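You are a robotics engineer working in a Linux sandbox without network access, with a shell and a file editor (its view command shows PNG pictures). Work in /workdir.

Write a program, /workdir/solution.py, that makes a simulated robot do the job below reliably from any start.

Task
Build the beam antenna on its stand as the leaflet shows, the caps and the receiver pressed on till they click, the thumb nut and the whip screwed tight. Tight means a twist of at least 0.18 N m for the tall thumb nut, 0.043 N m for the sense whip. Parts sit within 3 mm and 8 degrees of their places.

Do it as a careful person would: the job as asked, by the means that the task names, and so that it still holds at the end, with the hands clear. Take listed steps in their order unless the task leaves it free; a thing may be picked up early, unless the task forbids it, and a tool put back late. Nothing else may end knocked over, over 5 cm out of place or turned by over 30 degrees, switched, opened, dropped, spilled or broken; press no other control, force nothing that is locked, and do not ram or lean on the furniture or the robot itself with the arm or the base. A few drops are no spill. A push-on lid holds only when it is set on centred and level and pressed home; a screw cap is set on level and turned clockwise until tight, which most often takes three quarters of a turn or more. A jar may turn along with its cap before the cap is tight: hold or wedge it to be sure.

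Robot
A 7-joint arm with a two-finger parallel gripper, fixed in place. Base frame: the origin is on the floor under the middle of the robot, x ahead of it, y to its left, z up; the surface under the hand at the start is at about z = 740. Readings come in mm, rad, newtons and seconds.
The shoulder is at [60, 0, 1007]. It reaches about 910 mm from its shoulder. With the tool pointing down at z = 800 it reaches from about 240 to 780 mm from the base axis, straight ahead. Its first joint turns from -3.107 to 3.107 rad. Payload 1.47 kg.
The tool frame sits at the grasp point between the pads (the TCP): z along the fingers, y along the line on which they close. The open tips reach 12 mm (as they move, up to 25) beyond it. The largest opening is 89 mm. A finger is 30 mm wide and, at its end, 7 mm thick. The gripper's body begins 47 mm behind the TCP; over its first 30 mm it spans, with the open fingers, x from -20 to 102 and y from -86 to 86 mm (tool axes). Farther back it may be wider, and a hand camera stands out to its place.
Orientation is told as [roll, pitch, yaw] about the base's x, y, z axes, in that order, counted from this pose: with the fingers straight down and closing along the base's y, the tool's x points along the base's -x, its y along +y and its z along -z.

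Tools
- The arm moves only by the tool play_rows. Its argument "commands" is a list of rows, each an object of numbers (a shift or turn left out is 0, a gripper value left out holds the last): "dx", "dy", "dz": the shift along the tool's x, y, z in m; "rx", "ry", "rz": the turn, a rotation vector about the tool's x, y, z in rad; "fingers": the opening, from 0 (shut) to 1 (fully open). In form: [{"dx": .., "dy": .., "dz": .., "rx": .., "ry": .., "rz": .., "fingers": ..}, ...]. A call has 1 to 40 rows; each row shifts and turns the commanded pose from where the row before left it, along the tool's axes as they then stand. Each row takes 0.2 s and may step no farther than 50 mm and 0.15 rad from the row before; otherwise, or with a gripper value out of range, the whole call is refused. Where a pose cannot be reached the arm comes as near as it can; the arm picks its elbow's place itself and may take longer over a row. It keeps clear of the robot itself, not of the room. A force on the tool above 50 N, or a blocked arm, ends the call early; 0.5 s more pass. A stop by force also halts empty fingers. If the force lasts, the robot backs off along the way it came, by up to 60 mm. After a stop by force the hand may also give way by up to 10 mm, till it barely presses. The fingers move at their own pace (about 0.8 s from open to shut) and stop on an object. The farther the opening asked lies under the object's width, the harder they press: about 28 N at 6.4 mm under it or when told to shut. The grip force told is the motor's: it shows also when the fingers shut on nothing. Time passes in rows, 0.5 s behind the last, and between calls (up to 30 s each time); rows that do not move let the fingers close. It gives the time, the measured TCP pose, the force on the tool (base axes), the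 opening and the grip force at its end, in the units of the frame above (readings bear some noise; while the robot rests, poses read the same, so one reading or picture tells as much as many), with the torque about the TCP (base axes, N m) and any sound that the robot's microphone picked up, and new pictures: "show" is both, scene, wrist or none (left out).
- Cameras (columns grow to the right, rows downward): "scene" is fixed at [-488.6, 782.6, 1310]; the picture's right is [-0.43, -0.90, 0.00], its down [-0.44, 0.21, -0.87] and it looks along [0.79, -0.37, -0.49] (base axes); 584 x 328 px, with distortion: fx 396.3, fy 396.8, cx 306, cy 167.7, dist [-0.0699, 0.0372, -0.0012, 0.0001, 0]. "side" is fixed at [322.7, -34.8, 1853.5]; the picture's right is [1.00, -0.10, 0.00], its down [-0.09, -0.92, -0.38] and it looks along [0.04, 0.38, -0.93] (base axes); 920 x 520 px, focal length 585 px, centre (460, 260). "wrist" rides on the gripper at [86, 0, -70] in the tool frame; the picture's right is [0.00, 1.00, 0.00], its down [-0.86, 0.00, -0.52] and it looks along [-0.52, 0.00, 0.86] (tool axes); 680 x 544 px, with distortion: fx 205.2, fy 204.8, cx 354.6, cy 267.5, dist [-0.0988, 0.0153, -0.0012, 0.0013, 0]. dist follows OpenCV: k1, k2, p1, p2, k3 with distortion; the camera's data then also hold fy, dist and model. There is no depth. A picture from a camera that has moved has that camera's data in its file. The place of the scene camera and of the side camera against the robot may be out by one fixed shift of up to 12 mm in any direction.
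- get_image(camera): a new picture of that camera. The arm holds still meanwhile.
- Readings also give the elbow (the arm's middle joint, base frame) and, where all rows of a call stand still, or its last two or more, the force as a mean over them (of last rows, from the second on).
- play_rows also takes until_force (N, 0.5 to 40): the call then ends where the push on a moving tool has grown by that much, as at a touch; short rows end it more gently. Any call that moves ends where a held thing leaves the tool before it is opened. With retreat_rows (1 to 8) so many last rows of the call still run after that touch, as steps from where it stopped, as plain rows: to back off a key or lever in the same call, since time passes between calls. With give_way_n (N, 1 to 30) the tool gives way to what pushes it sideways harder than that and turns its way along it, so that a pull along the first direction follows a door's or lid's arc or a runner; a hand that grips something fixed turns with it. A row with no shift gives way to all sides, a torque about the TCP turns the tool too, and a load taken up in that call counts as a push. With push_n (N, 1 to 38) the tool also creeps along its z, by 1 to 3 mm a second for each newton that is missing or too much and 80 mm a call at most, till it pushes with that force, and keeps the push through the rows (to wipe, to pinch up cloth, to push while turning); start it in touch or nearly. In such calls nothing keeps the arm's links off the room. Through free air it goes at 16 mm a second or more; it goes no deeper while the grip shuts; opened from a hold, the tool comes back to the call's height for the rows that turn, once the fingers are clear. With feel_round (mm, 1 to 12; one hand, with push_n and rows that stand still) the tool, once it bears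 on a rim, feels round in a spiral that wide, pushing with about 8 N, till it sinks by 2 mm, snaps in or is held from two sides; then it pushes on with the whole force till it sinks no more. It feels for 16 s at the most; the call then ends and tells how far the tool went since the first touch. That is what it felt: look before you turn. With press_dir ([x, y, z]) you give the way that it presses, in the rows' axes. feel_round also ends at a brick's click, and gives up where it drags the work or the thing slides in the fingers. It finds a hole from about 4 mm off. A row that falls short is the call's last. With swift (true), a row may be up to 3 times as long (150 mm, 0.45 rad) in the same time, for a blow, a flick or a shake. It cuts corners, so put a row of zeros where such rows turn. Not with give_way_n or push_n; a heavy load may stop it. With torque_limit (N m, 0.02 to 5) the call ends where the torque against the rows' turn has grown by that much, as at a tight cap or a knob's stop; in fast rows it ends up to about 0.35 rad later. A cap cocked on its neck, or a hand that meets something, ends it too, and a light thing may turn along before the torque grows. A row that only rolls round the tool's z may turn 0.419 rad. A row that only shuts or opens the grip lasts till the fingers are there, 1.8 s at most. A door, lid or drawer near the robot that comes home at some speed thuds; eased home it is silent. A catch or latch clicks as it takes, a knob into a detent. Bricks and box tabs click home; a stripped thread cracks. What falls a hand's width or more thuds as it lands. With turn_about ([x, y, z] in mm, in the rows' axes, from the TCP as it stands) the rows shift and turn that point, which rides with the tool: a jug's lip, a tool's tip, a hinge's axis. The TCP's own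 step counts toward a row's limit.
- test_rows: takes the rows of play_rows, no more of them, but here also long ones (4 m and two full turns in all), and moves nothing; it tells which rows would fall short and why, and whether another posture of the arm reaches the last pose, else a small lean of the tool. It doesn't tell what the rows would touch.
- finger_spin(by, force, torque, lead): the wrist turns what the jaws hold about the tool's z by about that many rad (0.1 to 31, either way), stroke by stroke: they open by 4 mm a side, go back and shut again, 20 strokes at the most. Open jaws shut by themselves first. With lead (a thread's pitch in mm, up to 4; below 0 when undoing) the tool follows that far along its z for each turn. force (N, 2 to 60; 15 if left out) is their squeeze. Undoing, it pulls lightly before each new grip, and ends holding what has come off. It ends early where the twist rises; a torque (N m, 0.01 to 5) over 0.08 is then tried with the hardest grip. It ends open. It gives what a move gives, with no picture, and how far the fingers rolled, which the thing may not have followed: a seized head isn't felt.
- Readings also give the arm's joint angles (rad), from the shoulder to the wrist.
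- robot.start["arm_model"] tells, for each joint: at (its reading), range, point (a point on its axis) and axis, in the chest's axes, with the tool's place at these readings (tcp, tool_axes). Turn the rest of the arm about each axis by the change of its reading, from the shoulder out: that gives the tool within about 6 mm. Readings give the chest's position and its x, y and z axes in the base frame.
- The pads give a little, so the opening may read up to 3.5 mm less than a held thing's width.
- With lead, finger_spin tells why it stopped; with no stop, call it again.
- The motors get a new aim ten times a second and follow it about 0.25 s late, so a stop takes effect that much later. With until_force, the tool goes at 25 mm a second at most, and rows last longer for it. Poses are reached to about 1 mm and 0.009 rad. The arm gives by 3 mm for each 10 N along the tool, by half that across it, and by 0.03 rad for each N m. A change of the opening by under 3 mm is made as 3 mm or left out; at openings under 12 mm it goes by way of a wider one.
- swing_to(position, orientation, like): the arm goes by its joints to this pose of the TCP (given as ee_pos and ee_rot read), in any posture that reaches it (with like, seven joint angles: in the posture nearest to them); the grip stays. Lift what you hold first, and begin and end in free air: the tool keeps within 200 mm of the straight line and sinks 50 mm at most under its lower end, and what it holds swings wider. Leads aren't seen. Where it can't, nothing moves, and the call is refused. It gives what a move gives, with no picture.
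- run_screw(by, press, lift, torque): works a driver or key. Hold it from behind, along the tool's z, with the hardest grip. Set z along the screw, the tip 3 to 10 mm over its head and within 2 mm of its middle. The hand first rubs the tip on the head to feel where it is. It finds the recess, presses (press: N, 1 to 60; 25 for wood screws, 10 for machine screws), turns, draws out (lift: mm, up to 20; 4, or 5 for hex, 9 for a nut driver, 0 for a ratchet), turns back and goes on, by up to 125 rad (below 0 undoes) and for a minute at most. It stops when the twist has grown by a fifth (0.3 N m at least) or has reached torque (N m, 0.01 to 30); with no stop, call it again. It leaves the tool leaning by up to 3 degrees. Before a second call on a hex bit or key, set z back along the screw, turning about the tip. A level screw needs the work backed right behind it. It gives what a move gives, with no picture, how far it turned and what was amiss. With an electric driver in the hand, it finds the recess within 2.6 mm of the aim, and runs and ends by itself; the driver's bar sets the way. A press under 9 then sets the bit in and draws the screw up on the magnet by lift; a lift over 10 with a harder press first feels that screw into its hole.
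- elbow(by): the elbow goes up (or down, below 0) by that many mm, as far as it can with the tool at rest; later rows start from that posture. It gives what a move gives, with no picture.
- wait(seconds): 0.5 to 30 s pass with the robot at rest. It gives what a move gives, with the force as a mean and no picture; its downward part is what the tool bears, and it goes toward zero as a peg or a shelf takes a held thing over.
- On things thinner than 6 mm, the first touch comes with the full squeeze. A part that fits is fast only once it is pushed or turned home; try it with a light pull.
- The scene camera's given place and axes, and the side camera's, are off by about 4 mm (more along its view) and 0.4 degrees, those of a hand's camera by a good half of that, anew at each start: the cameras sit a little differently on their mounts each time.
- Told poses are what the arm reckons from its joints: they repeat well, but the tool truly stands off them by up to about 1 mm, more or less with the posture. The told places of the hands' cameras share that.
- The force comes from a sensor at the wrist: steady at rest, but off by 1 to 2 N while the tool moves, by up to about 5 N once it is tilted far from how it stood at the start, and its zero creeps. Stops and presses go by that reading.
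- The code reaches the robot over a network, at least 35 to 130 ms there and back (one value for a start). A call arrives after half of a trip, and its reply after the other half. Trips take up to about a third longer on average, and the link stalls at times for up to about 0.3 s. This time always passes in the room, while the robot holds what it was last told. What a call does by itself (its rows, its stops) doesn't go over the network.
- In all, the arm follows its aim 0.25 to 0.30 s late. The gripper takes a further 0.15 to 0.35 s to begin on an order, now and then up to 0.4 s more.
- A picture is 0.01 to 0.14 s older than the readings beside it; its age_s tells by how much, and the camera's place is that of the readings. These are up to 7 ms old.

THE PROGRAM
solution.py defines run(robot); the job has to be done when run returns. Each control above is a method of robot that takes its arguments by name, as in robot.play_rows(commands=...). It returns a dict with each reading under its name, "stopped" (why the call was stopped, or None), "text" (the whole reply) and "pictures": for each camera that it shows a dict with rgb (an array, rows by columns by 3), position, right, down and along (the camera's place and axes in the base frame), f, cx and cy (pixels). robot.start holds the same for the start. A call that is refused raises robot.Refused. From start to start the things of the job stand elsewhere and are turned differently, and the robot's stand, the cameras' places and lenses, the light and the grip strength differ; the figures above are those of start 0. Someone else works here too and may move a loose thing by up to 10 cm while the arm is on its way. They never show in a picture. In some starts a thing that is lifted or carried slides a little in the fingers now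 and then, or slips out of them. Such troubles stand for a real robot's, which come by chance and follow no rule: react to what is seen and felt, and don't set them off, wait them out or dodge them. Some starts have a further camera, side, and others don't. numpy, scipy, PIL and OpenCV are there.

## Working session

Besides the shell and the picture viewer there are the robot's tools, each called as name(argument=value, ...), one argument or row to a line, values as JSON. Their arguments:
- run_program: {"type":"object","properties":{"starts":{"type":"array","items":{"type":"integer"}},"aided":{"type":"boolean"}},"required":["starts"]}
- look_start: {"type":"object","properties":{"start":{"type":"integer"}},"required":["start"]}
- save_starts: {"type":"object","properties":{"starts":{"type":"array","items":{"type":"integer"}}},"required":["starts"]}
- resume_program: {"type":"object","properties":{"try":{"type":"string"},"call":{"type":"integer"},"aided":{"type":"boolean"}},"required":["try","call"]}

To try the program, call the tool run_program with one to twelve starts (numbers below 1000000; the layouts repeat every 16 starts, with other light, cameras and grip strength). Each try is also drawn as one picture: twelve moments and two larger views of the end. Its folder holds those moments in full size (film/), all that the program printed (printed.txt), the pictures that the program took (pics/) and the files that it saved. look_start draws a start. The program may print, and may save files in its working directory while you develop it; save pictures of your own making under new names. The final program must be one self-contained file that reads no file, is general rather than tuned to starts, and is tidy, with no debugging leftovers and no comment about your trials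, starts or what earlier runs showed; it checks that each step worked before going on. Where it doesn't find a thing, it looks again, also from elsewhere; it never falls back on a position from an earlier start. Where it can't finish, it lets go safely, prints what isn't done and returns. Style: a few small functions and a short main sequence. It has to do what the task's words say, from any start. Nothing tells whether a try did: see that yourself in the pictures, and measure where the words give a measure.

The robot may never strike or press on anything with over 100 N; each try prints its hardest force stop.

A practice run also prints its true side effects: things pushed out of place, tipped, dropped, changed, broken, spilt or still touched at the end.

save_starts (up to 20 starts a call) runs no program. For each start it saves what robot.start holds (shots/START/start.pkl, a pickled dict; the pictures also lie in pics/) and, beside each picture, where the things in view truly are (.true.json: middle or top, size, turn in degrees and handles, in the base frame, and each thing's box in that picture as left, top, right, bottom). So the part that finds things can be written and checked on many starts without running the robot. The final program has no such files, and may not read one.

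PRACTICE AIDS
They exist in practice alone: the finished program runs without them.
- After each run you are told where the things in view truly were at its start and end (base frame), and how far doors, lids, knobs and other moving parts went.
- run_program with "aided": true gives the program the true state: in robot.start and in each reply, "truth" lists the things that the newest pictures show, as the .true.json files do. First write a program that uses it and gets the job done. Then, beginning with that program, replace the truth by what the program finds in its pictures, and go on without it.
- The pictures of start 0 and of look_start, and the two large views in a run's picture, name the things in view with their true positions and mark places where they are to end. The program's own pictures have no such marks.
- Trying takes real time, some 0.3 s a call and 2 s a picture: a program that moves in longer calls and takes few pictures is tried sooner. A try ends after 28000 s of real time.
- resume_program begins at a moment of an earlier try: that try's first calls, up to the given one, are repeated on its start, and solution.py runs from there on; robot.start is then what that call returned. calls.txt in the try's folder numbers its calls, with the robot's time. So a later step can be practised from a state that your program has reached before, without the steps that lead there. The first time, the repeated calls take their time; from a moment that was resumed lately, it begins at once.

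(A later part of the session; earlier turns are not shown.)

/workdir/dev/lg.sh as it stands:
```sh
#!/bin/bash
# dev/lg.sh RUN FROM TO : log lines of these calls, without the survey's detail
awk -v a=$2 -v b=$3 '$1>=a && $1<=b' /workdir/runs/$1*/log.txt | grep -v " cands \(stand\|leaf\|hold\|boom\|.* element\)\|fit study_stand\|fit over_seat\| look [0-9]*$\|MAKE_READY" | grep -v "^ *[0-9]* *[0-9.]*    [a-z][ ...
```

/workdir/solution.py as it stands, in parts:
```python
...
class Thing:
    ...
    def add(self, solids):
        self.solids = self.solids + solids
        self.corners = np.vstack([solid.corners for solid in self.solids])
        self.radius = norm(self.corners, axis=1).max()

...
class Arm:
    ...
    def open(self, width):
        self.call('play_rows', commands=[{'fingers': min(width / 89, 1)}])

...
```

```bash
cd /workdir; cat src/6_job*
```

```text
# ---------------------------------------------------------------- the job

HOVER = 45                                      # how high over its grip the hand takes a last look at a part
NEARLY = (3, 3, 0.4, 0.003, 0.003, 0.02)        # how unsure the pose of the antenna is, once it has been seen
SEARCH = [(0, 0)] + [turn(Z, 137.5 * i)[:2, 0] * (0.4 + 0.13 * i) for i in range(1, 20)]


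class Job:
    """What is known of the table, what is in the hand, and what is still to do."""

    def __init__(self, robot):
        self.arm, self.steps = Arm(robot), list(STEPS)
        self.things = [Thing(ROBOT, pose(self.arm.linkage.pivots[0] * [1, 1, 0] + TABLE * Z))]
        self.table = self.antenna = self.handled = self.held = self.plan = self.taken_from = None
        self.rounds = 0

    def besides(self, *things):
        return [thing for thing in self.things if thing not in things]

    def missing(self):
        kinds = [STAND, LEAFLET, HOLDER] + [kind for kind, _ in self.steps]
        for thing in self.things[1:]:
            kinds.remove(thing.kind)
        return kinds

    def turns(self):
        """The known parts in the order of their steps, each with the number of steps before it."""
        turns = {}
        for i, (kind, seat) in enumerate(self.steps):
            parts = [thing for thing in self.besides(*turns) if thing.kind is kind]
            if parts:
                turns[min(parts, key=lambda part: apart(part.T, self.antenna.T @ seat))] = i
        return turns

    def entered(self, part, seat):
        return any(apart(part.T, T) < part.kind.astray and norm(twist(part.T, T)) < 0.35
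                   for T in seatings(part.kind, self.antenna.T @ seat))

    def built(self, T, more=0):
        """The antenna at a pose, as it is now or after so many more steps."""
        antenna, done = Thing(STAND, T), STEPS[:len(STEPS) - len(self.steps) + more]
        antenna.add([solid.moved(seat) for kind, seat in done for solid in kind.solids])
        return antenna

    def load(self):
        """Points that fill the hand and what it holds, in the tool frame."""
        points = hand_points(round(self.arm.reply['opening']))
        return np.vstack([points, self.held.body(inv(self.plan.grip))]) if self.held else points

    def travel(self, T):
        self.arm.travel(T, Relief(self.besides(self.held)), self.load())


def look_round(job):
    """Pictures of the whole table from above; each round takes them from other places."""
    job.rounds += 1
    job.arm.open(89)
    views = []
    for heading in np.arange(-60, 81, 35) + (0, 17, -12)[(job.rounds - 1) % 3]:
        out, pitch = (480, 20) if job.rounds % 2 else (440, 12)
        job.travel(job.things[0].T @ turn(Z, heading) @ shift(out, 0, 275) @ DOWN @ turn(Y, pitch))
        views.append(job.arm.look())
    if job.arm.camera.table is None:
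        job.arm.camera.balance(views)
        calibrate(views, reaches=(12, 8, 4, 2))
    return views


def look_closely(job, place):
    """Pictures of a place from three sides, from as near as the arm can get."""
    outward, relief, views = pose([*place[:2], TABLE]) @ turn(Z, bearing(place)), Relief(job.things), []
    for heading in (80, 0, -80):
        poses = [outward @ shift(x, 0, z) @ turn(Z, heading) @ DOWN for z in (150, 230, 310) for x in (-20, -100, 60, -180)]
        T = next((T for T in poses if job.arm.linkage.posture(T, relief, job.load())[1] is not None), None)
        if T is not None:
            job.travel(T)
            views.append(job.arm.look())
    if not views:
        raise Setback('a place is out of sight')
    return views


def refit(job, thing, views, reaches=(3, 2)):
    return fit(thing, best_views(thing, views, job.things), job.things, reaches=reaches)


def find_missing(job, views):
    for large in (True, False):
        kinds = [kind for kind in job.missing() if (kind in (STAND, LEAFLET, HOLDER, BOOM)) == large]
        if kinds:
            chart = Map(views, (400, 100), 800, job.things)
            job.things = job.things + chart.find(kinds)
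            job.table = np.vstack([chart.well_inside, *[thing.T[:3, 3] for thing in job.things[1:]]])


def study_stand(job, views):
    """Looks at the stand from close by, which gives its heading and calibrates the camera."""
    stand = next((thing for thing in job.things if thing.kind is STAND), None)
    if stand is None:
        raise Setback('the stand is not to be seen')
    near = look_closely(job, stand.T[:3, 3])
    fit(stand, near, job.things)
    about = bearing(job.antenna.T[:, 0]) if job.antenna else bearing(stand.T[:, 3]) - 90
    guesses = [pose(stand.T[:3, 3]) @ turn(Z, about + a) for a in np.arange(-90, 90, 0.5)]
    job.antenna = job.built(max(guesses, key=lambda T: grain(near, T @ shift(z=58))))
    job.things = [*job.besides(stand), job.antenna]
    calibrate(views + near, [thing for thing in job.things if thing.kind in (STAND, BOOM, *ELEMENTS)])
    for thing in job.things[1:]:
        refit(job, thing, views + near)


def study(job, part, far_views=()):
    """Looks for a part around its known place, in all the ways in which it may lie; tells whether it is there."""
    kind, others, views = part.kind, job.besides(part), look_closely(job, part.middle())
    chart = Map(views, part.middle(), part.radius + 130, others)
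    flat = [part] + [thing for _, thing in chart.candidates(kind, kind.rests + kind.falls, 2)]
    things = flat + propped(kind, [*views, *far_views], part.middle(), others)
    ratings = [search(thing, views, others) * (1 if thing in flat else 0.85) * (not any(other.overlaps(thing) for other in others))
               for thing in things]
    part.T = things[np.argmax(ratings)].T
    settle(part, views, others)
    return max(ratings) > SEEN


def over_seat(job, views):
    """The part of the present step where it rests on or in its seat, either way round, if the views show it there."""
    kind, seat = job.steps[0]
    parts = [Thing(kind, job.antenna.T @ seat @ shift(z=height) @ turn(Z, angle))
             for height in np.arange(0, kind.entry + 1, 6) for angle in (0, 180)]
    views = best_views(parts[0], views, job.things)
    ratings = [fit(part, views, job.things, (1, 1, 3, 0.02, 0.02, 0.02), reaches=(3, 2, 2)) for part in parts]
    return [parts[np.argmax(ratings)]] if max(ratings) > SEEN else []


def review(job, views):
    """Forgets the part last handled and whatever is no longer in its place."""
    job.things = [thing for thing in job.besides(job.handled)
                  if thing.kind in (ROBOT, LEAFLET) or refit(job, thing, views, (8, 4, 2)) > 0.35]
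    kind, seat = job.steps[0]
    if job.antenna in job.things and kind in job.missing() and not any(job.entered(part, seat) for part in job.turns()):
        job.things += over_seat(job, views)


def survey(job):
    """Finds all things whose place is not sure, with a second round of pictures if some are missing."""
    views, first = look_round(job), job.antenna is None
    if not first:
        views += look_closely(job, (job.antenna.T @ job.steps[0][1])[:3, 3])
        review(job, views)
    known = job.things
    find_missing(job, views)
    if job.missing():
        views += look_round(job)
        find_missing(job, views)
    if job.antenna not in job.things or job.steps[0][0] is BOOM:
        study_stand(job, views)
    for kind in dict.fromkeys(job.missing()) if not first else ():
        job.things = job.things + propped(kind, views, job.antenna.T[:3, 3], job.things)
    for part in job.turns():
        if not (first or part in known or study(job, part, views)):
            job.things.remove(part)


def locate(job, part):
    """Corrects the pose of a part from close by, and looks further if it is no longer there."""
    views, place = [job.arm.look()], part.middle()
    if search(part, views, job.things) > 0.8 * SEEN and norm(part.middle() - place) < 10:
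        settle(part, views, job.things, margin=part.radius / 8)
    elif not study(job, part):
        raise Setback(f'the {part.kind.name} is not where it was')


def grasp(job, part, targets, mounting=False):
    """Shuts the fingers on a part in a way that suits one of the targets."""
    arm, relief, job.handled, plan = job.arm, Relief(job.besides(part)), part, None
    for look in range(5):
        plan = plan or plan_move(arm, part, targets, relief, mounting)
        if plan is None:
            raise Setback(f'there is no way to take the {part.kind.name}')
        above, before = shift(z=HOVER) @ part.T @ plan.grip, part.T
        if look and apart(above, arm.aim) < 15 and norm(twist(arm.aim, above)) < 0.3:
            break
        arm.rise(job.load())
        arm.open(plan.width + SLACK)
        job.travel(part.T @ plan.grip)
        arm.move(above)
        locate(job, part)
        if apart(before, part.T) > 2.5 or norm(twist(before, part.T)) > 0.1:
            plan = None
    else:
        raise Setback(f'the {part.kind.name} does not stay put')
    arm.move(above)
    short = arm.feel(part.T @ plan.grip, 5, 4)
    if short > 4:
        raise Setback(f'something is in the way of the {part.kind.name}')
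    if arm.reply['stopped']:
        arm.move(shift(z=1) @ arm.aim)
    arm.open(0)
    if not arm.holds(plan.width):
        arm.open(plan.width + SLACK)
        raise Setback(f'the fingers missed the {part.kind.name}')
    offset = inv(part.T @ plan.grip) @ arm.T
    plan.grip = plan.grip @ shift(offset[0, 3], 0, offset[2, 3])
    job.held, job.plan, job.taken_from = part, plan, arm.aim


def carry(job, height, exact):
    """Brings the held part to a height over its target, and sees there how it sits in the fingers."""
    arm, part, plan = job.arm, job.held, job.plan
    job.travel(plan.target @ plan.grip)
    arm.move(shift(z=height + 12) @ plan.target @ plan.grip)
    view = arm.look()
    part.T, doubt = arm.T @ inv(plan.grip), (1, 0.5, 2, 0.005, 0.04 if part.radius > 50 else 0.007, 0.005)
    if fit(part, [view], job.things, doubt, arm.T[:3, :3], (10, 6, 3, 2, 2)) > SEEN / 2:
        plan.grip = inv(part.T) @ arm.T
    elif exact or not arm.holds(plan.width):
        raise Setback(f'the {part.kind.name} does not sit right in the fingers')
    return view


def release(job, slack):
    job.arm.open(job.plan.width + slack)
    job.held = None
    job.arm.move(shift(z=HOVER) @ job.arm.aim)


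def restage(job, part, poses):
    """Moves a part to one of the given poses on the table."""
    grasp(job, part, poses)
    plan = job.plan
    carry(job, plan.gap, exact=False)
    if job.arm.feel(shift(z=plan.gap - 3) @ plan.target @ plan.grip, 2, 3) > 12:
        raise Setback(f'the {part.kind.name} met something on its way down')
    part.T = plan.target
    release(job, SLACK)


def draw_out(job, part, plan):
    """Slides the hand in from the side to a part that cannot be taken from above, and draws it into the open."""
    arm, way, job.handled = job.arm, plan.target @ inv(part.T), part
    arm.rise(job.load())
    arm.open(plan.width + SLACK)
    job.travel(plan.target @ plan.grip)
    arm.feel(shift(z=2) @ plan.target @ plan.grip, 10, 4)
    fit(part, [arm.look()], job.things, (3, 3, 0.3, 0.003, 0.003, 0.1))
    outside = way @ part.T @ plan.grip
    arm.move(outside)
    try:
        if arm.feel(part.T @ plan.grip, 5, 3) < 4:
            arm.open(0)
    finally:
        arm.move(shift(z=2) @ arm.aim)
        arm.move(shift(z=2) @ outside, 10)
    job.plan, part.T = plan, way @ part.T
    release(job, SLACK)
    if not study(job, part):
        raise Setback(f'the {part.kind.name} did not come out')


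def make_ready(job, part, seat, others):
    """Moves and turns a part on the table till it can go straight to its seat among the others; tells whether it can."""
    arm, kind, now, later = job.arm, part.kind, Relief(job.besides(part)), Relief(others)

    def mountable(T):
        return not covered(part, T, later) and plan_move(arm, Thing(kind, T), seatings(kind, job.antenna.T @ seat), later, True)

    @lru_cache
    def good_poses(x, y):
        return [[T for T in headings(shift(x, y, TABLE), rest) if mountable(T)] for rest in kind.rests]

    def turnable(T):
        return any(poses and plan_move(arm, Thing(kind, T), poses, now) for poses in good_poses(*T[:2, 3]))

    for _ in range(5):
        if job.entered(part, seat) or mountable(part.T):
            return True
        reserved = [Thing(ELBOW_ROOM, job.antenna.T)] if kind is WHIP else []
        taken = Relief([*reserved, *others, *job.besides(part)])
        rests = sorted(kind.rests + kind.falls, key=lambda rest: -rest[2, :3] @ part.T[2, :3])
        ways = [(rest, suits) for suits in (mountable, turnable) for rest in rests if not trapped(part, now)]
        if poses := next(filter(None, (plan_staging(arm, part, now, job.table, taken, *way) for way in ways)), None):
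            restage(job, part, poses)
        elif plan := next(filter(None, (plan_drawing_out(arm, part, job.besides(part), margin) for margin in (32, 6))), None):
            draw_out(job, part, plan)
        else:
            break
    return False


def lay_out(job):
    """Stands the screws up and moves the parts that the antenna would cover or that lie too far off."""
    turns = job.turns()
    for part, i in reversed(turns.items()):
        remaining = [thing for thing in job.besides(job.antenna) if turns.get(thing, np.inf) > i]
        make_ready(job, part, job.steps[i][1], [job.built(job.antenna.T, i), *remaining])


def insert(job):
    """Lines the held part up over its seat and lowers it, feeling around till it finds its way in."""
    arm, plan, kind = job.arm, job.plan, job.held.kind
    view, seat = carry(job, kind.entry, exact=kind is not CAP), inv(job.antenna.T) @ plan.target
    if fit(job.antenna, [view], job.things, NEARLY, focus=plan.target[:3, 3]) < SEEN:
        raise Setback('the antenna is not where it was')
    for offset in SEARCH:
        goal = shift(*offset) @ job.antenna.T @ seat @ plan.grip
        over = shift(z=kind.entry + 2.5) @ goal
        arm.move(over)
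        error = (over - arm.T)[:2, 3]
        arm.feel(shift(*error / 2, kind.bears - 1) @ goal, 2, 4)
        if arm.T[2, 3] - goal[2, 3] < kind.astray:
            return
        arm.move(over)
    raise Setback(f'the {kind.name} does not go on')


def press(job, seat):
    """Pushes a cap down till it clicks, leaning towards the stand so that the antenna does not tip."""
    arm, start = job.arm, job.arm.aim
    inward = -0.4 * np.sign(seat[0, 3]) * np.clip((abs(seat[0, 3]) - 70) / 100, 0, 1)
    for _ in range(20):
        arm.move(pose(job.antenna.T[:3, :3] @ (inward, -0.25, -0.7)) @ arm.aim)
        if arm.told('snap') or arm.reply['force'][2] > 20 or arm.T[2, 3] < start[2, 3] - 7:
            break
    clicked = arm.told('snap') or arm.reply['force'][2] > 20
    arm.move(shift(z=-1) @ start, 3)
    if not clicked:
        raise Setback('the cap did not click')


def screw(job, torque):
    """Turns the held part clockwise till the twist has twice in a row risen to the torque."""
    arm, axis, stops = job.arm, job.arm.aim, 0
    for _ in range(10):
        arm.call('finger_spin', by=9.0, force=22, torque=torque, lead=1.0)
        arm.aim = arm.T
        stops = stops + 1 if arm.told('torque asked') else 0
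        if stops == 2:
            return
        arm.move(shift(z=arm.T[2, 3] - axis[2, 3]) @ axis @ turn(Z, bearing((inv(axis) @ arm.T)[:, 0])))
    raise Setback('the thread does not tighten')


def squeeze(job, receiver):
    """Presses the receiver into its socket between the fingers, as a push from above would tip the stand."""
    arm = job.arm
    T, before = plan_squeeze(arm, job.antenna, job.besides(job.antenna, receiver))
    arm.rise(job.load())
    arm.open(72)
    job.travel(before)
    arm.move(before, 20)
    try:
        if arm.feel(T, 4, 4) > 4:
            raise Setback('the fingers do not get round the receiver')
        arm.open(0)
        if not (arm.told('snap') or 53 < arm.reply['opening'] < 56):
            raise Setback('the receiver did not click')
    finally:
        arm.open(72)
        arm.move(before, 10)


def inspect(job, part, seat):
    """Checks by sight that the part sits on its seat, and where the antenna now stands."""
    view = job.arm.look()
    fit(job.antenna, [view], job.things, reaches=(10, 6, 3, 2))
    part.T = job.antenna.T @ seat
    rating = fit(part, [view], job.things, (1, 1, 5, 0.02, 0.02, 0.02))
    if rating < SEEN / 2 or apart(part.T, job.antenna.T @ seat) > 4:
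        raise Setback(f'the {part.kind.name} does not sit on its seat')


def mount_next(job):
    kind, seat = job.steps[0]
    parts = [part for part in job.turns() if part.kind is kind]
    part = next((part for part in parts if make_ready(job, part, seat, job.besides(part))), None)
    if part is None:
        raise Setback(f'there is no way to take the {kind.name}' if parts else f'the {kind.name} is not to be seen')
    grasp(job, part, seatings(kind, job.antenna.T @ seat), mounting=True)
    if not job.entered(part, seat):
        insert(job)
    job.taken_from, part.T = None, job.antenna.T @ seat
    if kind is CAP:
        press(job, seat)
    if kind in (NUT, WHIP):
        screw(job, 0.25 if kind is NUT else 0.075)
    release(job, 8)
    inspect(job, part, seat)
    if kind is RECEIVER:
        squeeze(job, part)
    job.things.remove(part)
    job.antenna.add([solid.moved(seat) for solid in kind.solids])
    job.steps.pop(0)


def let_go(job):
    """Puts what is held back where it was taken from, unless it is on its seat, and lifts the hand clear."""
    arm = job.arm
    if job.held and job.taken_from is not None and arm.reply['opening'] > 3 and arm.reply['finger_force'] > 8:
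        if apart(arm.aim, job.taken_from) > 20:
            job.travel(job.taken_from)
        arm.feel(shift(z=-1) @ job.taken_from, 4, 3)
    if job.held:
        release(job, 8)
    arm.rise(job.load())


def run(robot):
    job, setbacks = Job(robot), Counter()
    while job.steps and setbacks[len(job.steps)] < 10:
        try:
            let_go(job)
            survey(job)
            lay_out(job)
            while job.steps:
                mount_next(job)
        except Setback as setback:
            print('Starting the step anew:', setback)
            setbacks[len(job.steps)] += 1
    try:
        let_go(job)
        job.arm.move(shift(z=60) @ job.arm.aim)
    except Setback as setback:
        print('The hand could not be drawn back:', setback)
    print('Not mounted: ' + ', '.join(kind.name for kind, _ in job.steps) if job.steps else 'The antenna is built.')
```

```bash
cd /workdir; for s in 60 63 64 65 66 67 71; do echo == $s; cat runs/043_start$s/printed.txt; done; dev/lg.sh 043_start63 455 500 170
```

```text
== 60
Starting the step anew: [call 187 grasp step 4] the fingers missed the orange element
Starting the step anew: [call 222 carry step 4] stopped in row 4: the held thing left the tool; the commanded pose is now the measured one
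The antenna is built.
calls 546 looks 90 sim 1205s real 1576s cpu 129s
== 63
Starting the step anew: [call 469 grasp step 14] something is in the way of the receiver
The antenna is built.
calls 550 looks 84 sim 1152s real 1555s cpu 121s
== 64
Starting the step anew: [call 580 carry step 15] stopped in row 5: the held thing left the tool; the commanded pose is now the measured one
The antenna is built.
calls 632 looks 86 sim 1245s real 1640s cpu 106s
== 65
Starting the step anew: [call 31 carry step 0] stopped in row 5: the held thing left the tool; the commanded pose is now the measured one
The antenna is built.
calls 528 looks 84 sim 1116s real 1512s cpu 100s
== 66
Starting the step anew: [call 127 carry step 1] the held thing left the tool; the commanded pose is now the measured one
Starting the step anew: [call 180 carry step 1] the held thing left the tool; the commanded pose is now the measured one
The antenna is built.
calls 573 looks 94 sim 1156s real 1608s cpu 119s
== 67
Starting the step anew: [call 153 grasp step 1] the fingers missed the thumb nut
The antenna is built.
calls 552 looks 84 sim 1120s real 1510s cpu 100s
== 71
Starting the step anew: [call 358 grasp step 9] the fingers missed the cap
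The antenna is built.
calls 577 looks 84 sim 1203s real 1573s cpu 102s
455 . play_ n1 [524.4 -284.8 849.5] y-29.8 t0.6 F [ 1.1 -2.3  8.6] o 15.6 27.3
456 . play_ n1 [524.4 -285.0 849.1] y-29.9 t0.6 F [ 0.8 -2.3  9.8] o 15.6 26.7
457 . play_ n1 [524.5 -285.2 848.9] y-29.9 t0.7 F [ 1.3 -4.5  9.1] o 15.6 27.7 heard: snap
458 . play_ n3 [524.7 -285.4 848.9] y-29.8 t0.2 F [-0.2 -0.6  2.9] o 15.6 27.4
458 RELEASE
459 . play_ n1 o24 [524.8 -285.3 847.8] y-29.8 t0.2 F [ 0.  -0.7  0.1] o 23.9 0.1
460 . play_ n2 [524.7 -285.5 893.2] y-29.8 t0.2 F [-0.2  0.   0.1] o 23.9 0.1
460 INSPECT cap[524.4 -285.1 819.6] y-89.6 t0.1
461 . play_ n1 look [524.7 -285.5 892.9] y-29.8 t0.2 F [-0.2  0.   0.2] o 23.9 0.1
461 fit inspect stand 0.53 [523.4 -110.4 739.9] y-89.6 t0.0 moved [ 0.17 -1.51 -0.1 ] turned 0.1 
461 fit inspect cap 0.32 [524.7 -286.3 820.0] y-89.6 t0.3 moved [0.13 0.07 0.1 ] turned 0.3 
461 MOUNT_NEXT receiver
461 GRASP receiver[646.0 144.0 756.0] y180.0 t90.0
462 . play_ n1 [524.8 -284.7 900.5] y-29.8 t0.2 F [-0.2 -0.4 -0.5] o 23.9 0.0
463 . play_ n1 o58 [524.6 -285.1 900.5] y-29.8 t0.2 F [-0.5 -0.1 -0.3] o 58.1 0.0
464 . swing [646.4 167.3 901.6] y-90.2 t45.1 F [-0.5  0.  -1.8] o 58.1 0.1 [ 0.55  0.89 -0.02  1.03 -0.65  1.67  2.19]
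465 . play_ n3 [646.3 167.1 816.1] y-90.2 t45.1 F [-0.5  0.2 -1.2] o 58.1 0.1
465 LOCATE receiver[646.0 144.0 756.0] y180.0 t90.0
466 . play_ n1 look [646.0 167.0 815.9] y-90.1 t45.1 F [-0.6  0.2 -1.6] o 58.1 0.0
466 search receiver 0.59 [646.7 142.9 756.0] y-179.3 t90.0 moved [ 0.66 -1.13  0.02]
467 . play_ n1 [646.8 166.2 816.0] y-89.6 t45.1 F [-0.6  0.1 -1.9] o 58.1 0.0
468 . play_ n9 F4 [646.3 166.5 789.4] y-89.6 t45.1 F [-0.6 -0.1 -1.6] o 58.1 0.0 stopped in row 7: the force on the tool changed by as much as was aske
469 . play_ n10 F4 [646.7 167.0 787.7] y-89.5 t45.1 F [-0.5  0.  -1.6] o 58.1 0.1 stopped in row 4: the force on the tool changed by as much as was aske
469 SETBACK something is in the way of the receiver
469 LET_GO
470 . play_ n4 [646.0 165.8 900.6] y-89.5 t45.0 F [-1.   0.1 -2.1] o 58.1 0.0
470 SURVEY
470 LOOK_ROUND
471 . play_ n1 o89 [646.2 165.9 901.4] y-89.6 t45.0 F [-0.8  0.4 -1.7] o 88.9 0.0
472 . swing [582.7 -130.7 973.4] y-61.9 t18.5 F [-0.5 -0.3 -0.4] o 88.9 0.1 [-0.09  0.29 -0.03  1.66 -0.31  1.3   1.09]
473 . swing [381.5 -300.4 1014.5] y-43.1 t12.1 F [-0.1 -0.4 -0.3] o 88.9 0.0 [-0.76 -0.28  0.01  2.26  0.    0.96  0.  ]
474 . play_ n1 look [382.2 -300.0 1014.5] y-43.1 t12.0 F [-0.1 -0.4 -0.1] o 88.9 0.1
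475 . swing [495.6 -62.6 1015.2] y-8.0 t11.9 F [ 0.  -0.7  0. ] o 88.9 0.0 [-0.14 -0.28 -0.    2.25  0.    0.96 -0.01]
476 . play_ n1 look [495.9 -60.9 1014.9] y-8.0 t11.9 F [ 0.1 -0.8  0.2] o 88.9 0.1
477 . swing [452.4 199.1 1014.7] y27.0 t11.8 F [ 0.4 -0.2  0.1] o 88.9 0.0 [ 0.45 -0.28  0.01  2.25  0.01  0.96 -0.01]
478 . play_ n1 look [451.8 200.0 1014.8] y27.0 t11.8 F [ 0.6 -0.3 -0.1] o 88.9 0.0
479 . swing [266.7 387.8 1014.8] y62.0 t12.0 F [ 0.3 -0.3  0.3] o 88.9 0.0 [ 1.1  -0.28 -0.02  2.26 -0.01  0.96  0.  ]
480 . play_ n1 look [266.1 388.6 1014.7] y62.0 t12.0 F [ 0.3 -0.4  0.2] o 88.9 0.2
481 . swing [7.7 436.8 1014.6] y96.9 t11.9 F [ 0.  -0.1  0.4] o 88.9 0.0 [ 1.64 -0.28  0.05  2.25  0.02  0.96 -0.02]
482 . play_ n1 look [6.0 436.8 1014.4] y96.9 t11.9 F [ 0.3 -0.3  0.5] o 88.9 0.0
482 LOOK_CLOSELY
483 . swing [323.5 365.3 953.9] y93.7 t5.7 F [ 0.4 -0.1  0. ] o 88.9 0.0 [ 0.96 -0.12 -0.01  2.24  0.01  0.92 -0.69]
484 . swing [502.0 90.0 889.6] y90.5 t0.2 F [-0.6  0.3 -0.2] o 88.9 0.1 [ 0.17  0.03  0.03  2.24 -0.    0.86 -1.38]
485 . play_ n1 look [502.3 90.3 890.5] y90.0 t0.2 F [-0.2 -0.3 -0.1] o 88.9 0.0
486 . swing [502.6 90.4 890.2] y10.0 t0.3 F [-0.4 -0.3  0.1] o 88.9 0.1 [ 0.17  0.04  0.03  2.23 -0.01  0.87  0.03]
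487 . play_ n1 look [502.3 90.3 889.8] y10.1 t0.2 F [-0.3 -0.4  0.3] o 88.9 0.0
488 . swing [502.4 90.1 890.0] y-69.6 t0.3 F [-0.4 -0.3 -0.2] o 88.9 0.0 [ 0.19  0.04  0.01  2.23 -0.    0.88  1.42]
489 . play_ n1 look [502.4 90.1 890.0] y-69.7 t0.3 F [-0.3 -0.4  0. ] o 88.9 0.0
489 REVIEW
489 fit refit holder 0.40 [552.7 243.4 739.5] y-89.8 t0.3 moved [-0.8  -1.62  0.16] turned 0.2 
489 fit refit whip 0.92 [455.4 329.0 739.8] y-150.0 t0.0 moved [ 1.42 -1.02 -0.18] turned 0.0 
489 fit refit stand 0.65 [523.3 -109.6 740.2] y-89.5 t0.1 moved [-0.02  0.84  0.27] turned 0.2 
489 cands receiver 0.54:[589.4 127.2 755.9] y170.7 t90.0 0.41:[589.4 127.2 755.9] y-9.4 t90.0 0.19:[584.2 126.6 761.9] y-135.6 t89.9
489 STUDY receiver[589.4 127.2 755.9] y170.7 t90.0
489 LOOK_CLOSELY
490 . swing [539.2 112.0 892.3] y11.8 t0.1 F [-0.3 -0.3  0. ] o 88.9 0.1 [ 0.15  0.16  0.09  2.07 -0.02  0.91  0.04]
491 . swing [572.5 137.4 890.0] y93.6 t0.1 F [-0.3 -0.2 -0.1] o 88.9 0.0 [ 0.21  0.28  0.06  1.91 -0.02  0.95 -1.36]
492 . play_ n1 look [572.3 137.4 889.8] y93.5 t0.1 F [-0.7 -0.2 -0.1] o 88.9 0.1
493 . swing [572.5 137.3 889.7] y13.5 t0.1 F [-0.3 -0.5  0.2] o 88.9 0.1 [ 0.29  0.28 -0.03  1.92  0.01  0.95  0.02]
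494 . play_ n1 look [572.4 137.2 889.5] y13.6 t0.2 F [-0.2 -0.4  0.1] o 88.9 0.1
495 . swing [572.7 137.0 889.8] y-66.6 t0.2 F [-0.4 -0.4 -0.3] o 88.9 0.1 [ 0.29  0.28 -0.03  1.92  0.01  0.95  1.42]
496 . play_ n1 look [572.8 137.2 889.7] y-66.5 t0.2 F [-0.4 -0.5 -0.1] o 88.9 0.1
496 cands receiver 0.45:[589.4 127.5 755.8] y170.5 t90.0 0.31:[589.3 127.4 755.8] y-9.6 t90.0
496 propped receiver
496 search receiver 0.45 [589.5 127.5 755.6] y170.8 t90.0 moved [ 0.08  0.31 -0.33]
496 search receiver 0.45 [589.5 127.5 755.6] y170.8 t90.0 moved [ 0.07  0.06 -0.24]
496 search receiver 0.38 [593.9 155.0 755.8] y-9.0 t89.9 moved [-15.89   2.52  -0.22]
496 search receiver 0.31 [589.5 127.5 755.5] y-9.4 t90.0 moved [ 0.17  0.09 -0.31]
496 search receiver 0.31 [589.5 127.4 755.5] y-9.4 t90.2 moved [-15.15   3.54  -0.15]
496 search receiver 0.25 [593.2 151.5 743.8] y-9.2 t22.6 moved [-0.72  1.33 -1.97]
496 search receiver 0.25 [592.9 151.2 743.8] y-7.6 t22.7 moved [14.46 -1.56 -2.08]
496 search receiver 0.25 [593.8 151.0 743.6] y170.8 t22.6 moved [ 0.35  1.25 -2.15]
496 LAY_OUT
496 MOUNT_NEXT receiver
496 GRASP receiver[589.5 127.5 755.6] y170.8 t90.0
497 . play_ n1 o58 [572.8 137.2 889.7] y-66.5 t0.2 F [-0.4 -0.6  0. ] o 58.1 0.0
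498 . play_ n1 [572.2 137.2 896.5] y-66.5 t0.0 F [-0.4 -0.2 -0.1] o 58.1 0.0
499 . swing [592.7 150.4 900.6] y-99.5 t44.8 F [-0.8  0.6 -2.1] o 58.1 0.0 [ 0.52  0.75  0.01  1.25 -0.58  1.69  2.36]
500 . play_ n3 [593.3 149.9 815.6] y-99.4 t44.9 F [-0.7  0.  -1.1] o 58.1 0.1
500 LOCATE receiver[589.5 127.5 755.6] y170.8 t90.0
```

```bash
cd /workdir; awk 'length>130{print FILENAME":"FNR": "length}' src/*.py; python3 -m pyflakes --version; cat dev/build.sh; cat dev/dbg.py | head -80
```

```text
src/2_kit.py:121: 149
src/4_arm.py:143: 131
src/6_job.py:118: 131
#!/bin/bash
# dev/build.sh [dbg [extra.py]]
cd /workdir
python3 - "$@" <<'P'
import glob,sys
parts=[open(f).read().strip('\n') for f in sorted(glob.glob('src/*.py'))]
if len(sys.argv)>1: parts+=[open('dev/dbg.py').read()]+[open(f).read() for f in sys.argv[2:]]
open('solution.py','w').write('\n\n\n'.join(parts)+'\n')
P
python3 -c "import ast;ast.parse(open('solution.py').read())" && wc -l solution.py
# ---- development hooks
import pickle as _pk, time as _tm, sys as _sys, base64 as _b64, traceback as _tb
np.set_printoptions(precision=2,suppress=True,linewidth=200)
_S=dict(calls=0,job=None,looks=[],depth=0,t=0,marks=[],quiet=0); _log=open('log.txt','w'); RESUME=None; STOP_AFTER=None
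KINDS={x.name:x for x in [ROBOT,STAND,BOOM,HOLDER,LEAFLET,*ELEMENTS,RECEIVER,CAP,NUT,WHIP]}
def _l(*a): print(f"{_S['calls']:4d} {_S['t']:6.1f}",'  '*_S['depth'],*a,file=_log,flush=True)
def _p(T): return f"[{T[0,3]:.1f} {T[1,3]:.1f} {T[2,3]:.1f}] y{bearing(T[:,0]):.1f} t{np.degrees(np.arccos(np.clip(T[2,2],-1,1))):.1f}"
def _state(j): return dict(things=[(t.kind.name,t.T.copy()) for t in j.things],left=len(j.steps),antenna=j.antenna is not None,offset=j.arm.camera.offset.copy(),table=j.arm.camera.table,aim=j.arm.aim,rounds=j.rounds,surface=None if j.table is None else j.table[ConvexHull(j.table[:,:2]).vertices],held=j.things.index(j.held) if j.held in j.things else None,grip=j.plan.grip if j.plan else None)
_call=Arm.call
def _c(self,control,**a):
    _S['calls']+=1; before=self.reply
    try: _call(self,control,**a)
    finally:
        r=self.reply; _S['t']=r.get('time_s',0)
        ex=[x for x in r['text'].split('\n') if x.startswith(('stopped','heard','fingers rolled','strokes','fell','row')) or 'short' in x] if r is not before else ['REFUSED']
        what=control[:5]+(f" n{len(a['commands'])}" if 'commands' in a else '')+(f" F{a['until_force']}" if 'until_force' in a else '')+(' look' if 'show' in a else '')+(f" o{a['commands'][0]['fingers']*89:.0f}" if 'commands' in a and 'fingers' in a['commands'][0] else '')
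        _l('.',what,_p(self.T@DOWN),'F',np.array(r['force']),'o',r['opening'],r['finger_force'],*( [np.array(r['joint angles'])] if control=='swing_to' else []),*[e[:70] for e in ex])
Arm.call=_c
_look=Arm.look
def _k(self):
    v=_look(self); r=dict(self.reply); r['pictures']={'wrist':{k:x for k,x in r['pictures']['wrist'].items() if k!='rgb'}}
    v.index=len(_S['looks']); _S['looks'].append(dict(reply=r,call=_S['calls'],state=_state(_S['job']),fits=[],by=_sys._getframe(1).f_code.co_name)); _l('look',v.index); return v
Arm.look=_k
_fit=fit
def fit(thing,views,others,*a,**k):
    T=thing.T.copy(); r=_fit(thing,views,others,*a,**k); by=_sys._getframe(1).f_code.co_name
    if by not in ('search','candidates','<listcomp>','<lambda>'):
        d=(thing.T-T)[:3,3]; tr=''
        for t in _S['job'].arm.reply.get('truth',[]) if len(views)==1 else []:
            c=apply(thing.T,(thing.corners.min(0)+thing.corners.max(0))/2)
            if thing.kind.name.split()[0] in t['name'] and norm((c-t['centre'])[:2])<25 and thing.kind is not STAND: tr=f"TRUTH err {c-t['centre']} yaw {t['yaw']} tilt {t.get('tilt')}"
        _l('fit',by,thing.kind.name,f'{r:.2f}',_p(thing.T),'moved',d,f'turned {np.degrees(norm(twist(T,thing.T))):.1f}',tr)
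        if len(views)==1: _S['looks'][views[0].index]['fits'].append((thing.kind.name,T,thing.T.copy(),r))
    return r
_cands=Map.candidates
def _cd(self,kind,ways,count):
    out=list(_cands(self,kind,ways,count))
    _l('cands',kind.name,*[f'{r:.2f}:{_p(t.T)}' for r,t in sorted(out,key=lambda e:-e[0])[:count]]); return out
Map.candidates=_cd
def _wrap(name):
    f=globals()[name]
    def g(job,*a,**k):
        _S['job']=job; t=_tm.process_time()
        _l(name.upper(),*[x.kind.name+_p(x.T) for x in a if isinstance(x,Thing)],*([job.steps[0][0].name] if name=='mount_next' else []))
        if name in ('mount_next','lay_out'):
            _S['marks'].append((name,_S['calls'],_state(job)))
            if name=='mount_next' and STOP_AFTER is not None and 16-len(job.steps)>=STOP_AFTER: raise KeyboardInterrupt
        _S['depth']+=1
        try:
            r=f(job,*a,**k)
            if name=='grasp': _l('plan width',job.plan.width,'grip',_p(job.plan.grip@DOWN),'target',_p(job.plan.target))
            if name=='survey': _l('offset',job.arm.camera.offset*[1,1,1,100,100,100],'missing',[x.name for x in job.missing()]); [_l(x.kind.name,_p(x.T)) for x in job.things]
            return r
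        except Setback as e:
            if not hasattr(e,'seen'): e.seen=1; _l('SETBACK',e); e.args=(f"[call {_S['calls']} {name} step {16-len(job.steps)}] {e}"[:160],)
            raise
        finally: _S['depth']-=1
    globals()[name]=g
for _n in 'look_round look_closely review study study_stand survey locate grasp carry release draw_out restage make_ready lay_out insert press screw squeeze inspect mount_next let_go'.split(): _wrap(_n)
_init=Job.__init__
def _i(self,robot):
    _S['job']=self
    if RESUME:
        st=_pk.loads(_b64.b64decode(RESUME)); robot.start.update(st['start']); _S['calls']=st['calls']
    _init(self,robot); _S['start']={k:robot.start[k] for k in ('arm_model','chest position','chest axes')}
    if RESUME:
        self.things=[Thing(KINDS[n],T) for n,T in st['things']]; self.steps=list(STEPS[16-st['left']:]); self.rounds=st['rounds']; self.table=st['surface']
        self.antenna=[t for t in self.things if t.kind is STAND][0]; self.antenna.add([s.moved(seat) for k,seat in STEPS[:16-st['left']] for s in k.solids])
        self.arm.camera.offset,self.arm.camera.table,self.arm.aim=st['offset'],st['table'],st['aim']
        for n in ('survey',)+(('lay_out',) if st['name']!='lay_out' else ()):
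            def once(job,n=n,f=globals()[n]): globals()[n]=f
            globals()[n]=once
Job.__init__=_i
_run=run
def run(robot):
    t=_tm.time()
    try: _run(robot)
    except KeyboardInterrupt: pass
    except Exception: print(_tb.format_exc()[-900:]); _l(_tb.format_exc())
    finally:
python3.13: No module named pyflakes
```

```bash
cd /workdir; mkdir -p bak/ctx10; cp src/*.py bak/ctx10/; cat dev/sub.py; cat > /tmp/unused.py <<'E'
import ast,re,sys,collections
src=open('/workdir/solution.py').read(); t=ast.parse(src)
names=collections.Counter(n.id for n in ast.walk(t) if isinstance(n,ast.Name) and isinstance(n.ctx,ast.Load))
attrs=collections.Counter(n.attr for n in ast.walk(t) if isinstance(n,ast.Attribute) and isinstance(n.ctx,ast.Load))
top=set()
for n in t.body:
    if isinstance(n,(ast.FunctionDef,ast.ClassDef)): top.add(n.name)
    elif isinstance(n,ast.Assign):
        for x in n.targets:
            top|={y.id for y in ast.walk(x) if isinstance(y,ast.Name)}
    elif isinstance(n,(ast.Import,ast.ImportFrom)): top|={a.asname or a.name for a in n.names}
print('unused top',[x for x in top if not names[x]])
for c in t.body:
    if isinstance(c,ast.ClassDef):
        for m in c.body:
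            if isinstance(m,ast.FunctionDef) and not m.name.startswith('__') and not attrs[m.name]: print('unused method',c.name,m.name)
            if isinstance(m,ast.AnnAssign) and not attrs[m.target.id]: print('unused field',c.name,m.target.id)
st={n.attr for n in ast.walk(t) if isinstance(n,ast.Attribute) and isinstance(n.ctx,ast.Store)}
print('stored never read',[a for a in st if not attrs[a]])
for f in ast.walk(t):
    if isinstance(f,ast.FunctionDef):
        loads={n.id for n in ast.walk(f) if isinstance(n,ast.Name) and isinstance(n.ctx,ast.Load)}
        stores={n.id for n in ast.walk(f) if isinstance(n,ast.Name) and isinstance(n.ctx,ast.Store)}|{a.arg for a in f.args.args}
        u=stores-loads-{'_','self'}
        if u: print('unused local',f.name,u)
        if stores&top: print('shadows',f.name,stores&top)
        if f.end_lineno-f.lineno>24: print('long',f.name,f.end_lineno-f.lineno+1)
E
dev/build.sh; python3 /tmp/unused.py; awk 'length>120' solution.py | wc -l
```

```text
import glob as _g
def sub(*a):
    old,new=a[-2:]; hits=[f for f in _g.glob('/workdir/src/*.py') for _ in range(open(f).read().count(old))]
    if len(hits)!=1: print('!! SUB FAILED',len(hits),repr(old[:90])); return
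    s=open(hits[0]).read(); open(hits[0],'w').write(s.replace(old,new))
def swap(start,end,new):
    "replace the text from start up to (not including) end"
    hits=[f for f in _g.glob('/workdir/src/*.py') for _ in range(open(f).read().count(start))]
    if len(hits)!=1: print('!! SWAP FAILED',len(hits),start); return
    s=open(hits[0]).read(); a=s.index(start); b=s.index(end,a+1) if end else len(s); open(hits[0],'w').write(s[:a]+new+s[b:])
1444 solution.py
unused top ['run']
stored never read []
long grasp 32
long make_ready 28
shadows guesses {'support'}
30
```

```bash
cd /workdir; awk 'length>120{print FILENAME":"FNR":"length": "$0}' src/*.py | cut -c5-
```

```text
1_shapes.py:80:121:     return np.vstack([list(product(*[np.linspace(a, b, int((b - a) / spacing) + 2) for a, b in zip(c.min(0), c.max(0))]))
2_kit.py:78:122:     wall = np.array([(x, y, z) for x in (-28, 28) for y, z in ((8.4, 50), (13.5, 50), (13.5, 61), (11, 61), (8.4, 58.5))])
2_kit.py:95:123:     stud = [Solid(lathe((5, 28), (5, 30.5), sides=6), (1.5, 1.3, 0.6)), Solid(lathe((3, 30.5), (3, 34.5), (2, 36)), STEEL)]
2_kit.py:96:129:     marks = [Solid(box((6.2, 15.8), 7.2, (27, 28.8)), (1.6, 0.9, 0.5)), Solid(box(16, (-16.2, -15), (10, 22)), (0.5, 0.64, 0.6))]
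2_kit.py:109:130: NUT = Kind('thumb nut', [Solid(lathe((7.1, 0), (7.1, 24.2)), DARK), Solid(lathe((12.7, 24.2), (12.7, 35)), DARK), bore(3.3, 0.1)],
2_kit.py:115:130: CAP = Kind('cap', [Solid(lathe((8, 0), (8, 15)), 1.65), bore(2.9, 0.45)], rests=(np.eye(4), lying(8, 90)), holds=all_round(9, 16),
2_kit.py:116:128:            corner_holds=[*all_round(3, 16), *all_round(12, 16), ((0, 0, 7.5), Z, 15)], round=True, twin=lying(15, 180), turns=4,
2_kit.py:121:149:                 corner_holds=[(corner, Z, 29) for corner in box(17, 11, (14,))], twin=turn(Z, 180), turns=4, lean=45, entry=6, bears=1.8, astray=4.6)
2_kit.py:122:124: WHIP = Kind('whip', [Solid(lathe((7.3, 0), (7.2, 24), (5.2, 30)), DARK), Solid(lathe((5.2, 30), (4.9, 55), (3, 58)), DARK)],
3_vision.py:35:125:         colours = [0.25 if self.opening > 60 else UNKNOWN] * 2 + [0.25] * 4 + [UNKNOWN] * 3     # the pads mirror near things
3_vision.py:76:122:         colour[(abs(hits) < (16, self.opening / 2 + 0.5, 30)).all(1)] *= min(self.opening / 48, 1)    # the fingers' shade
3_vision.py:114:129:         self.normal = normal / (norm(normal, axis=1) * np.sign(np.einsum('ij,ijk,ik->i', normal, slopes, across[keep])))[:, None]
3_vision.py:129:125:         return miss, self.weight * np.clip(b / 0.3, 0, 1) * (b > 0.12 * norm(change, axis=1)) / (1 + (4 * miss / reach) ** 2)
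3_vision.py:278:129:     lines = [(norm(np.cross(points - a, b - a), axis=1) < 10 * norm(b - a)) & (norm(points - (a + b) / 2, axis=1) < 0.8 * length)
3_vision.py:292:121:     frames = [Rotation.align_vectors([way, Z], [axis, Z], [1e3, 1])[0].as_matrix() for way in (line, -line)[:kind.turns]]
3_vision.py:360:123:                 yield max(matches) * min(score / 0.5, 1) * (0.65 if kind is CAP and way else 1), things[np.argmax(matches)]
3_vision.py:364:126:         rated = [entry for kind in dict.fromkeys(kinds) for entry in self.candidates(kind, kind.rests, kinds.count(kind) + 2)]
3_vision.py:367:121:             if rating > SEEN and thing.kind in wanted and not any(other.overlaps(thing) for other in self.known + found):
4_arm.py:95:121:         options = [(0.06 * top[6] ** 2 + 0.1 * top[4] ** 2 + max(-top[5], 0) + 0.15 / (q[3] - self.ELBOW_BEND) ** 2, top)
4_arm.py:107:127:             if all(self.clearance(q, relief, points) > 5 for a, b in zip(stops, stops[1:]) for q in np.linspace(a, b, 16)[1:]):
4_arm.py:143:131:         poses = [pose(way * i / n) @ self.aim @ pose(axes=Rotation.from_rotvec(spin * i / n).as_matrix()) for i in range(1, n + 1)]
4_arm.py:161:123:             self.follow([self.linkage.place(q)[0] for q in np.linspace(self.reply['joint angles'], posture, 40)[1:]] + [T])
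5_plan.py:65:121:     return all(arm.linkage.posture(T @ plan.grip, relief, load, spare=0.4)[1] is not None for T in (part.T, plan.target))
5_plan.py:102:123:     room, rim = (2 * cv2.distanceTransform(np.uint8(mask), cv2.DIST_L2, 3) for mask in (taken.heights[0] == TABLE, inside))
5_plan.py:169:127:         T = antenna.T @ shift(SOCKET + 13, 0, 77) @ turn(Z, -yaw) @ turn(X, -90 - dip) @ turn(Z, 180) @ shift(z=-fingertip(56))
6_job.py:73:124:         poses = [outward @ shift(x, 0, z) @ turn(Z, heading) @ DOWN for z in (150, 230, 310) for x in (-20, -100, 60, -180)]
6_job.py:118:131:     ratings = [search(thing, views, others) * (1 if thing in flat else 0.85) * (not any(other.overlaps(thing) for other in others))
6_job.py:261:121:     """Moves and turns a part on the table till it can go straight to its seat among the others; tells whether it can."""
6_job.py:265:128:         return not covered(part, T, later) and plan_move(arm, Thing(kind, T), seatings(kind, job.antenna.T @ seat), later, True)
6_job.py:283:126:         elif plan := next(filter(None, (plan_drawing_out(arm, part, job.besides(part), margin) for margin in (32, 6))), None):
```

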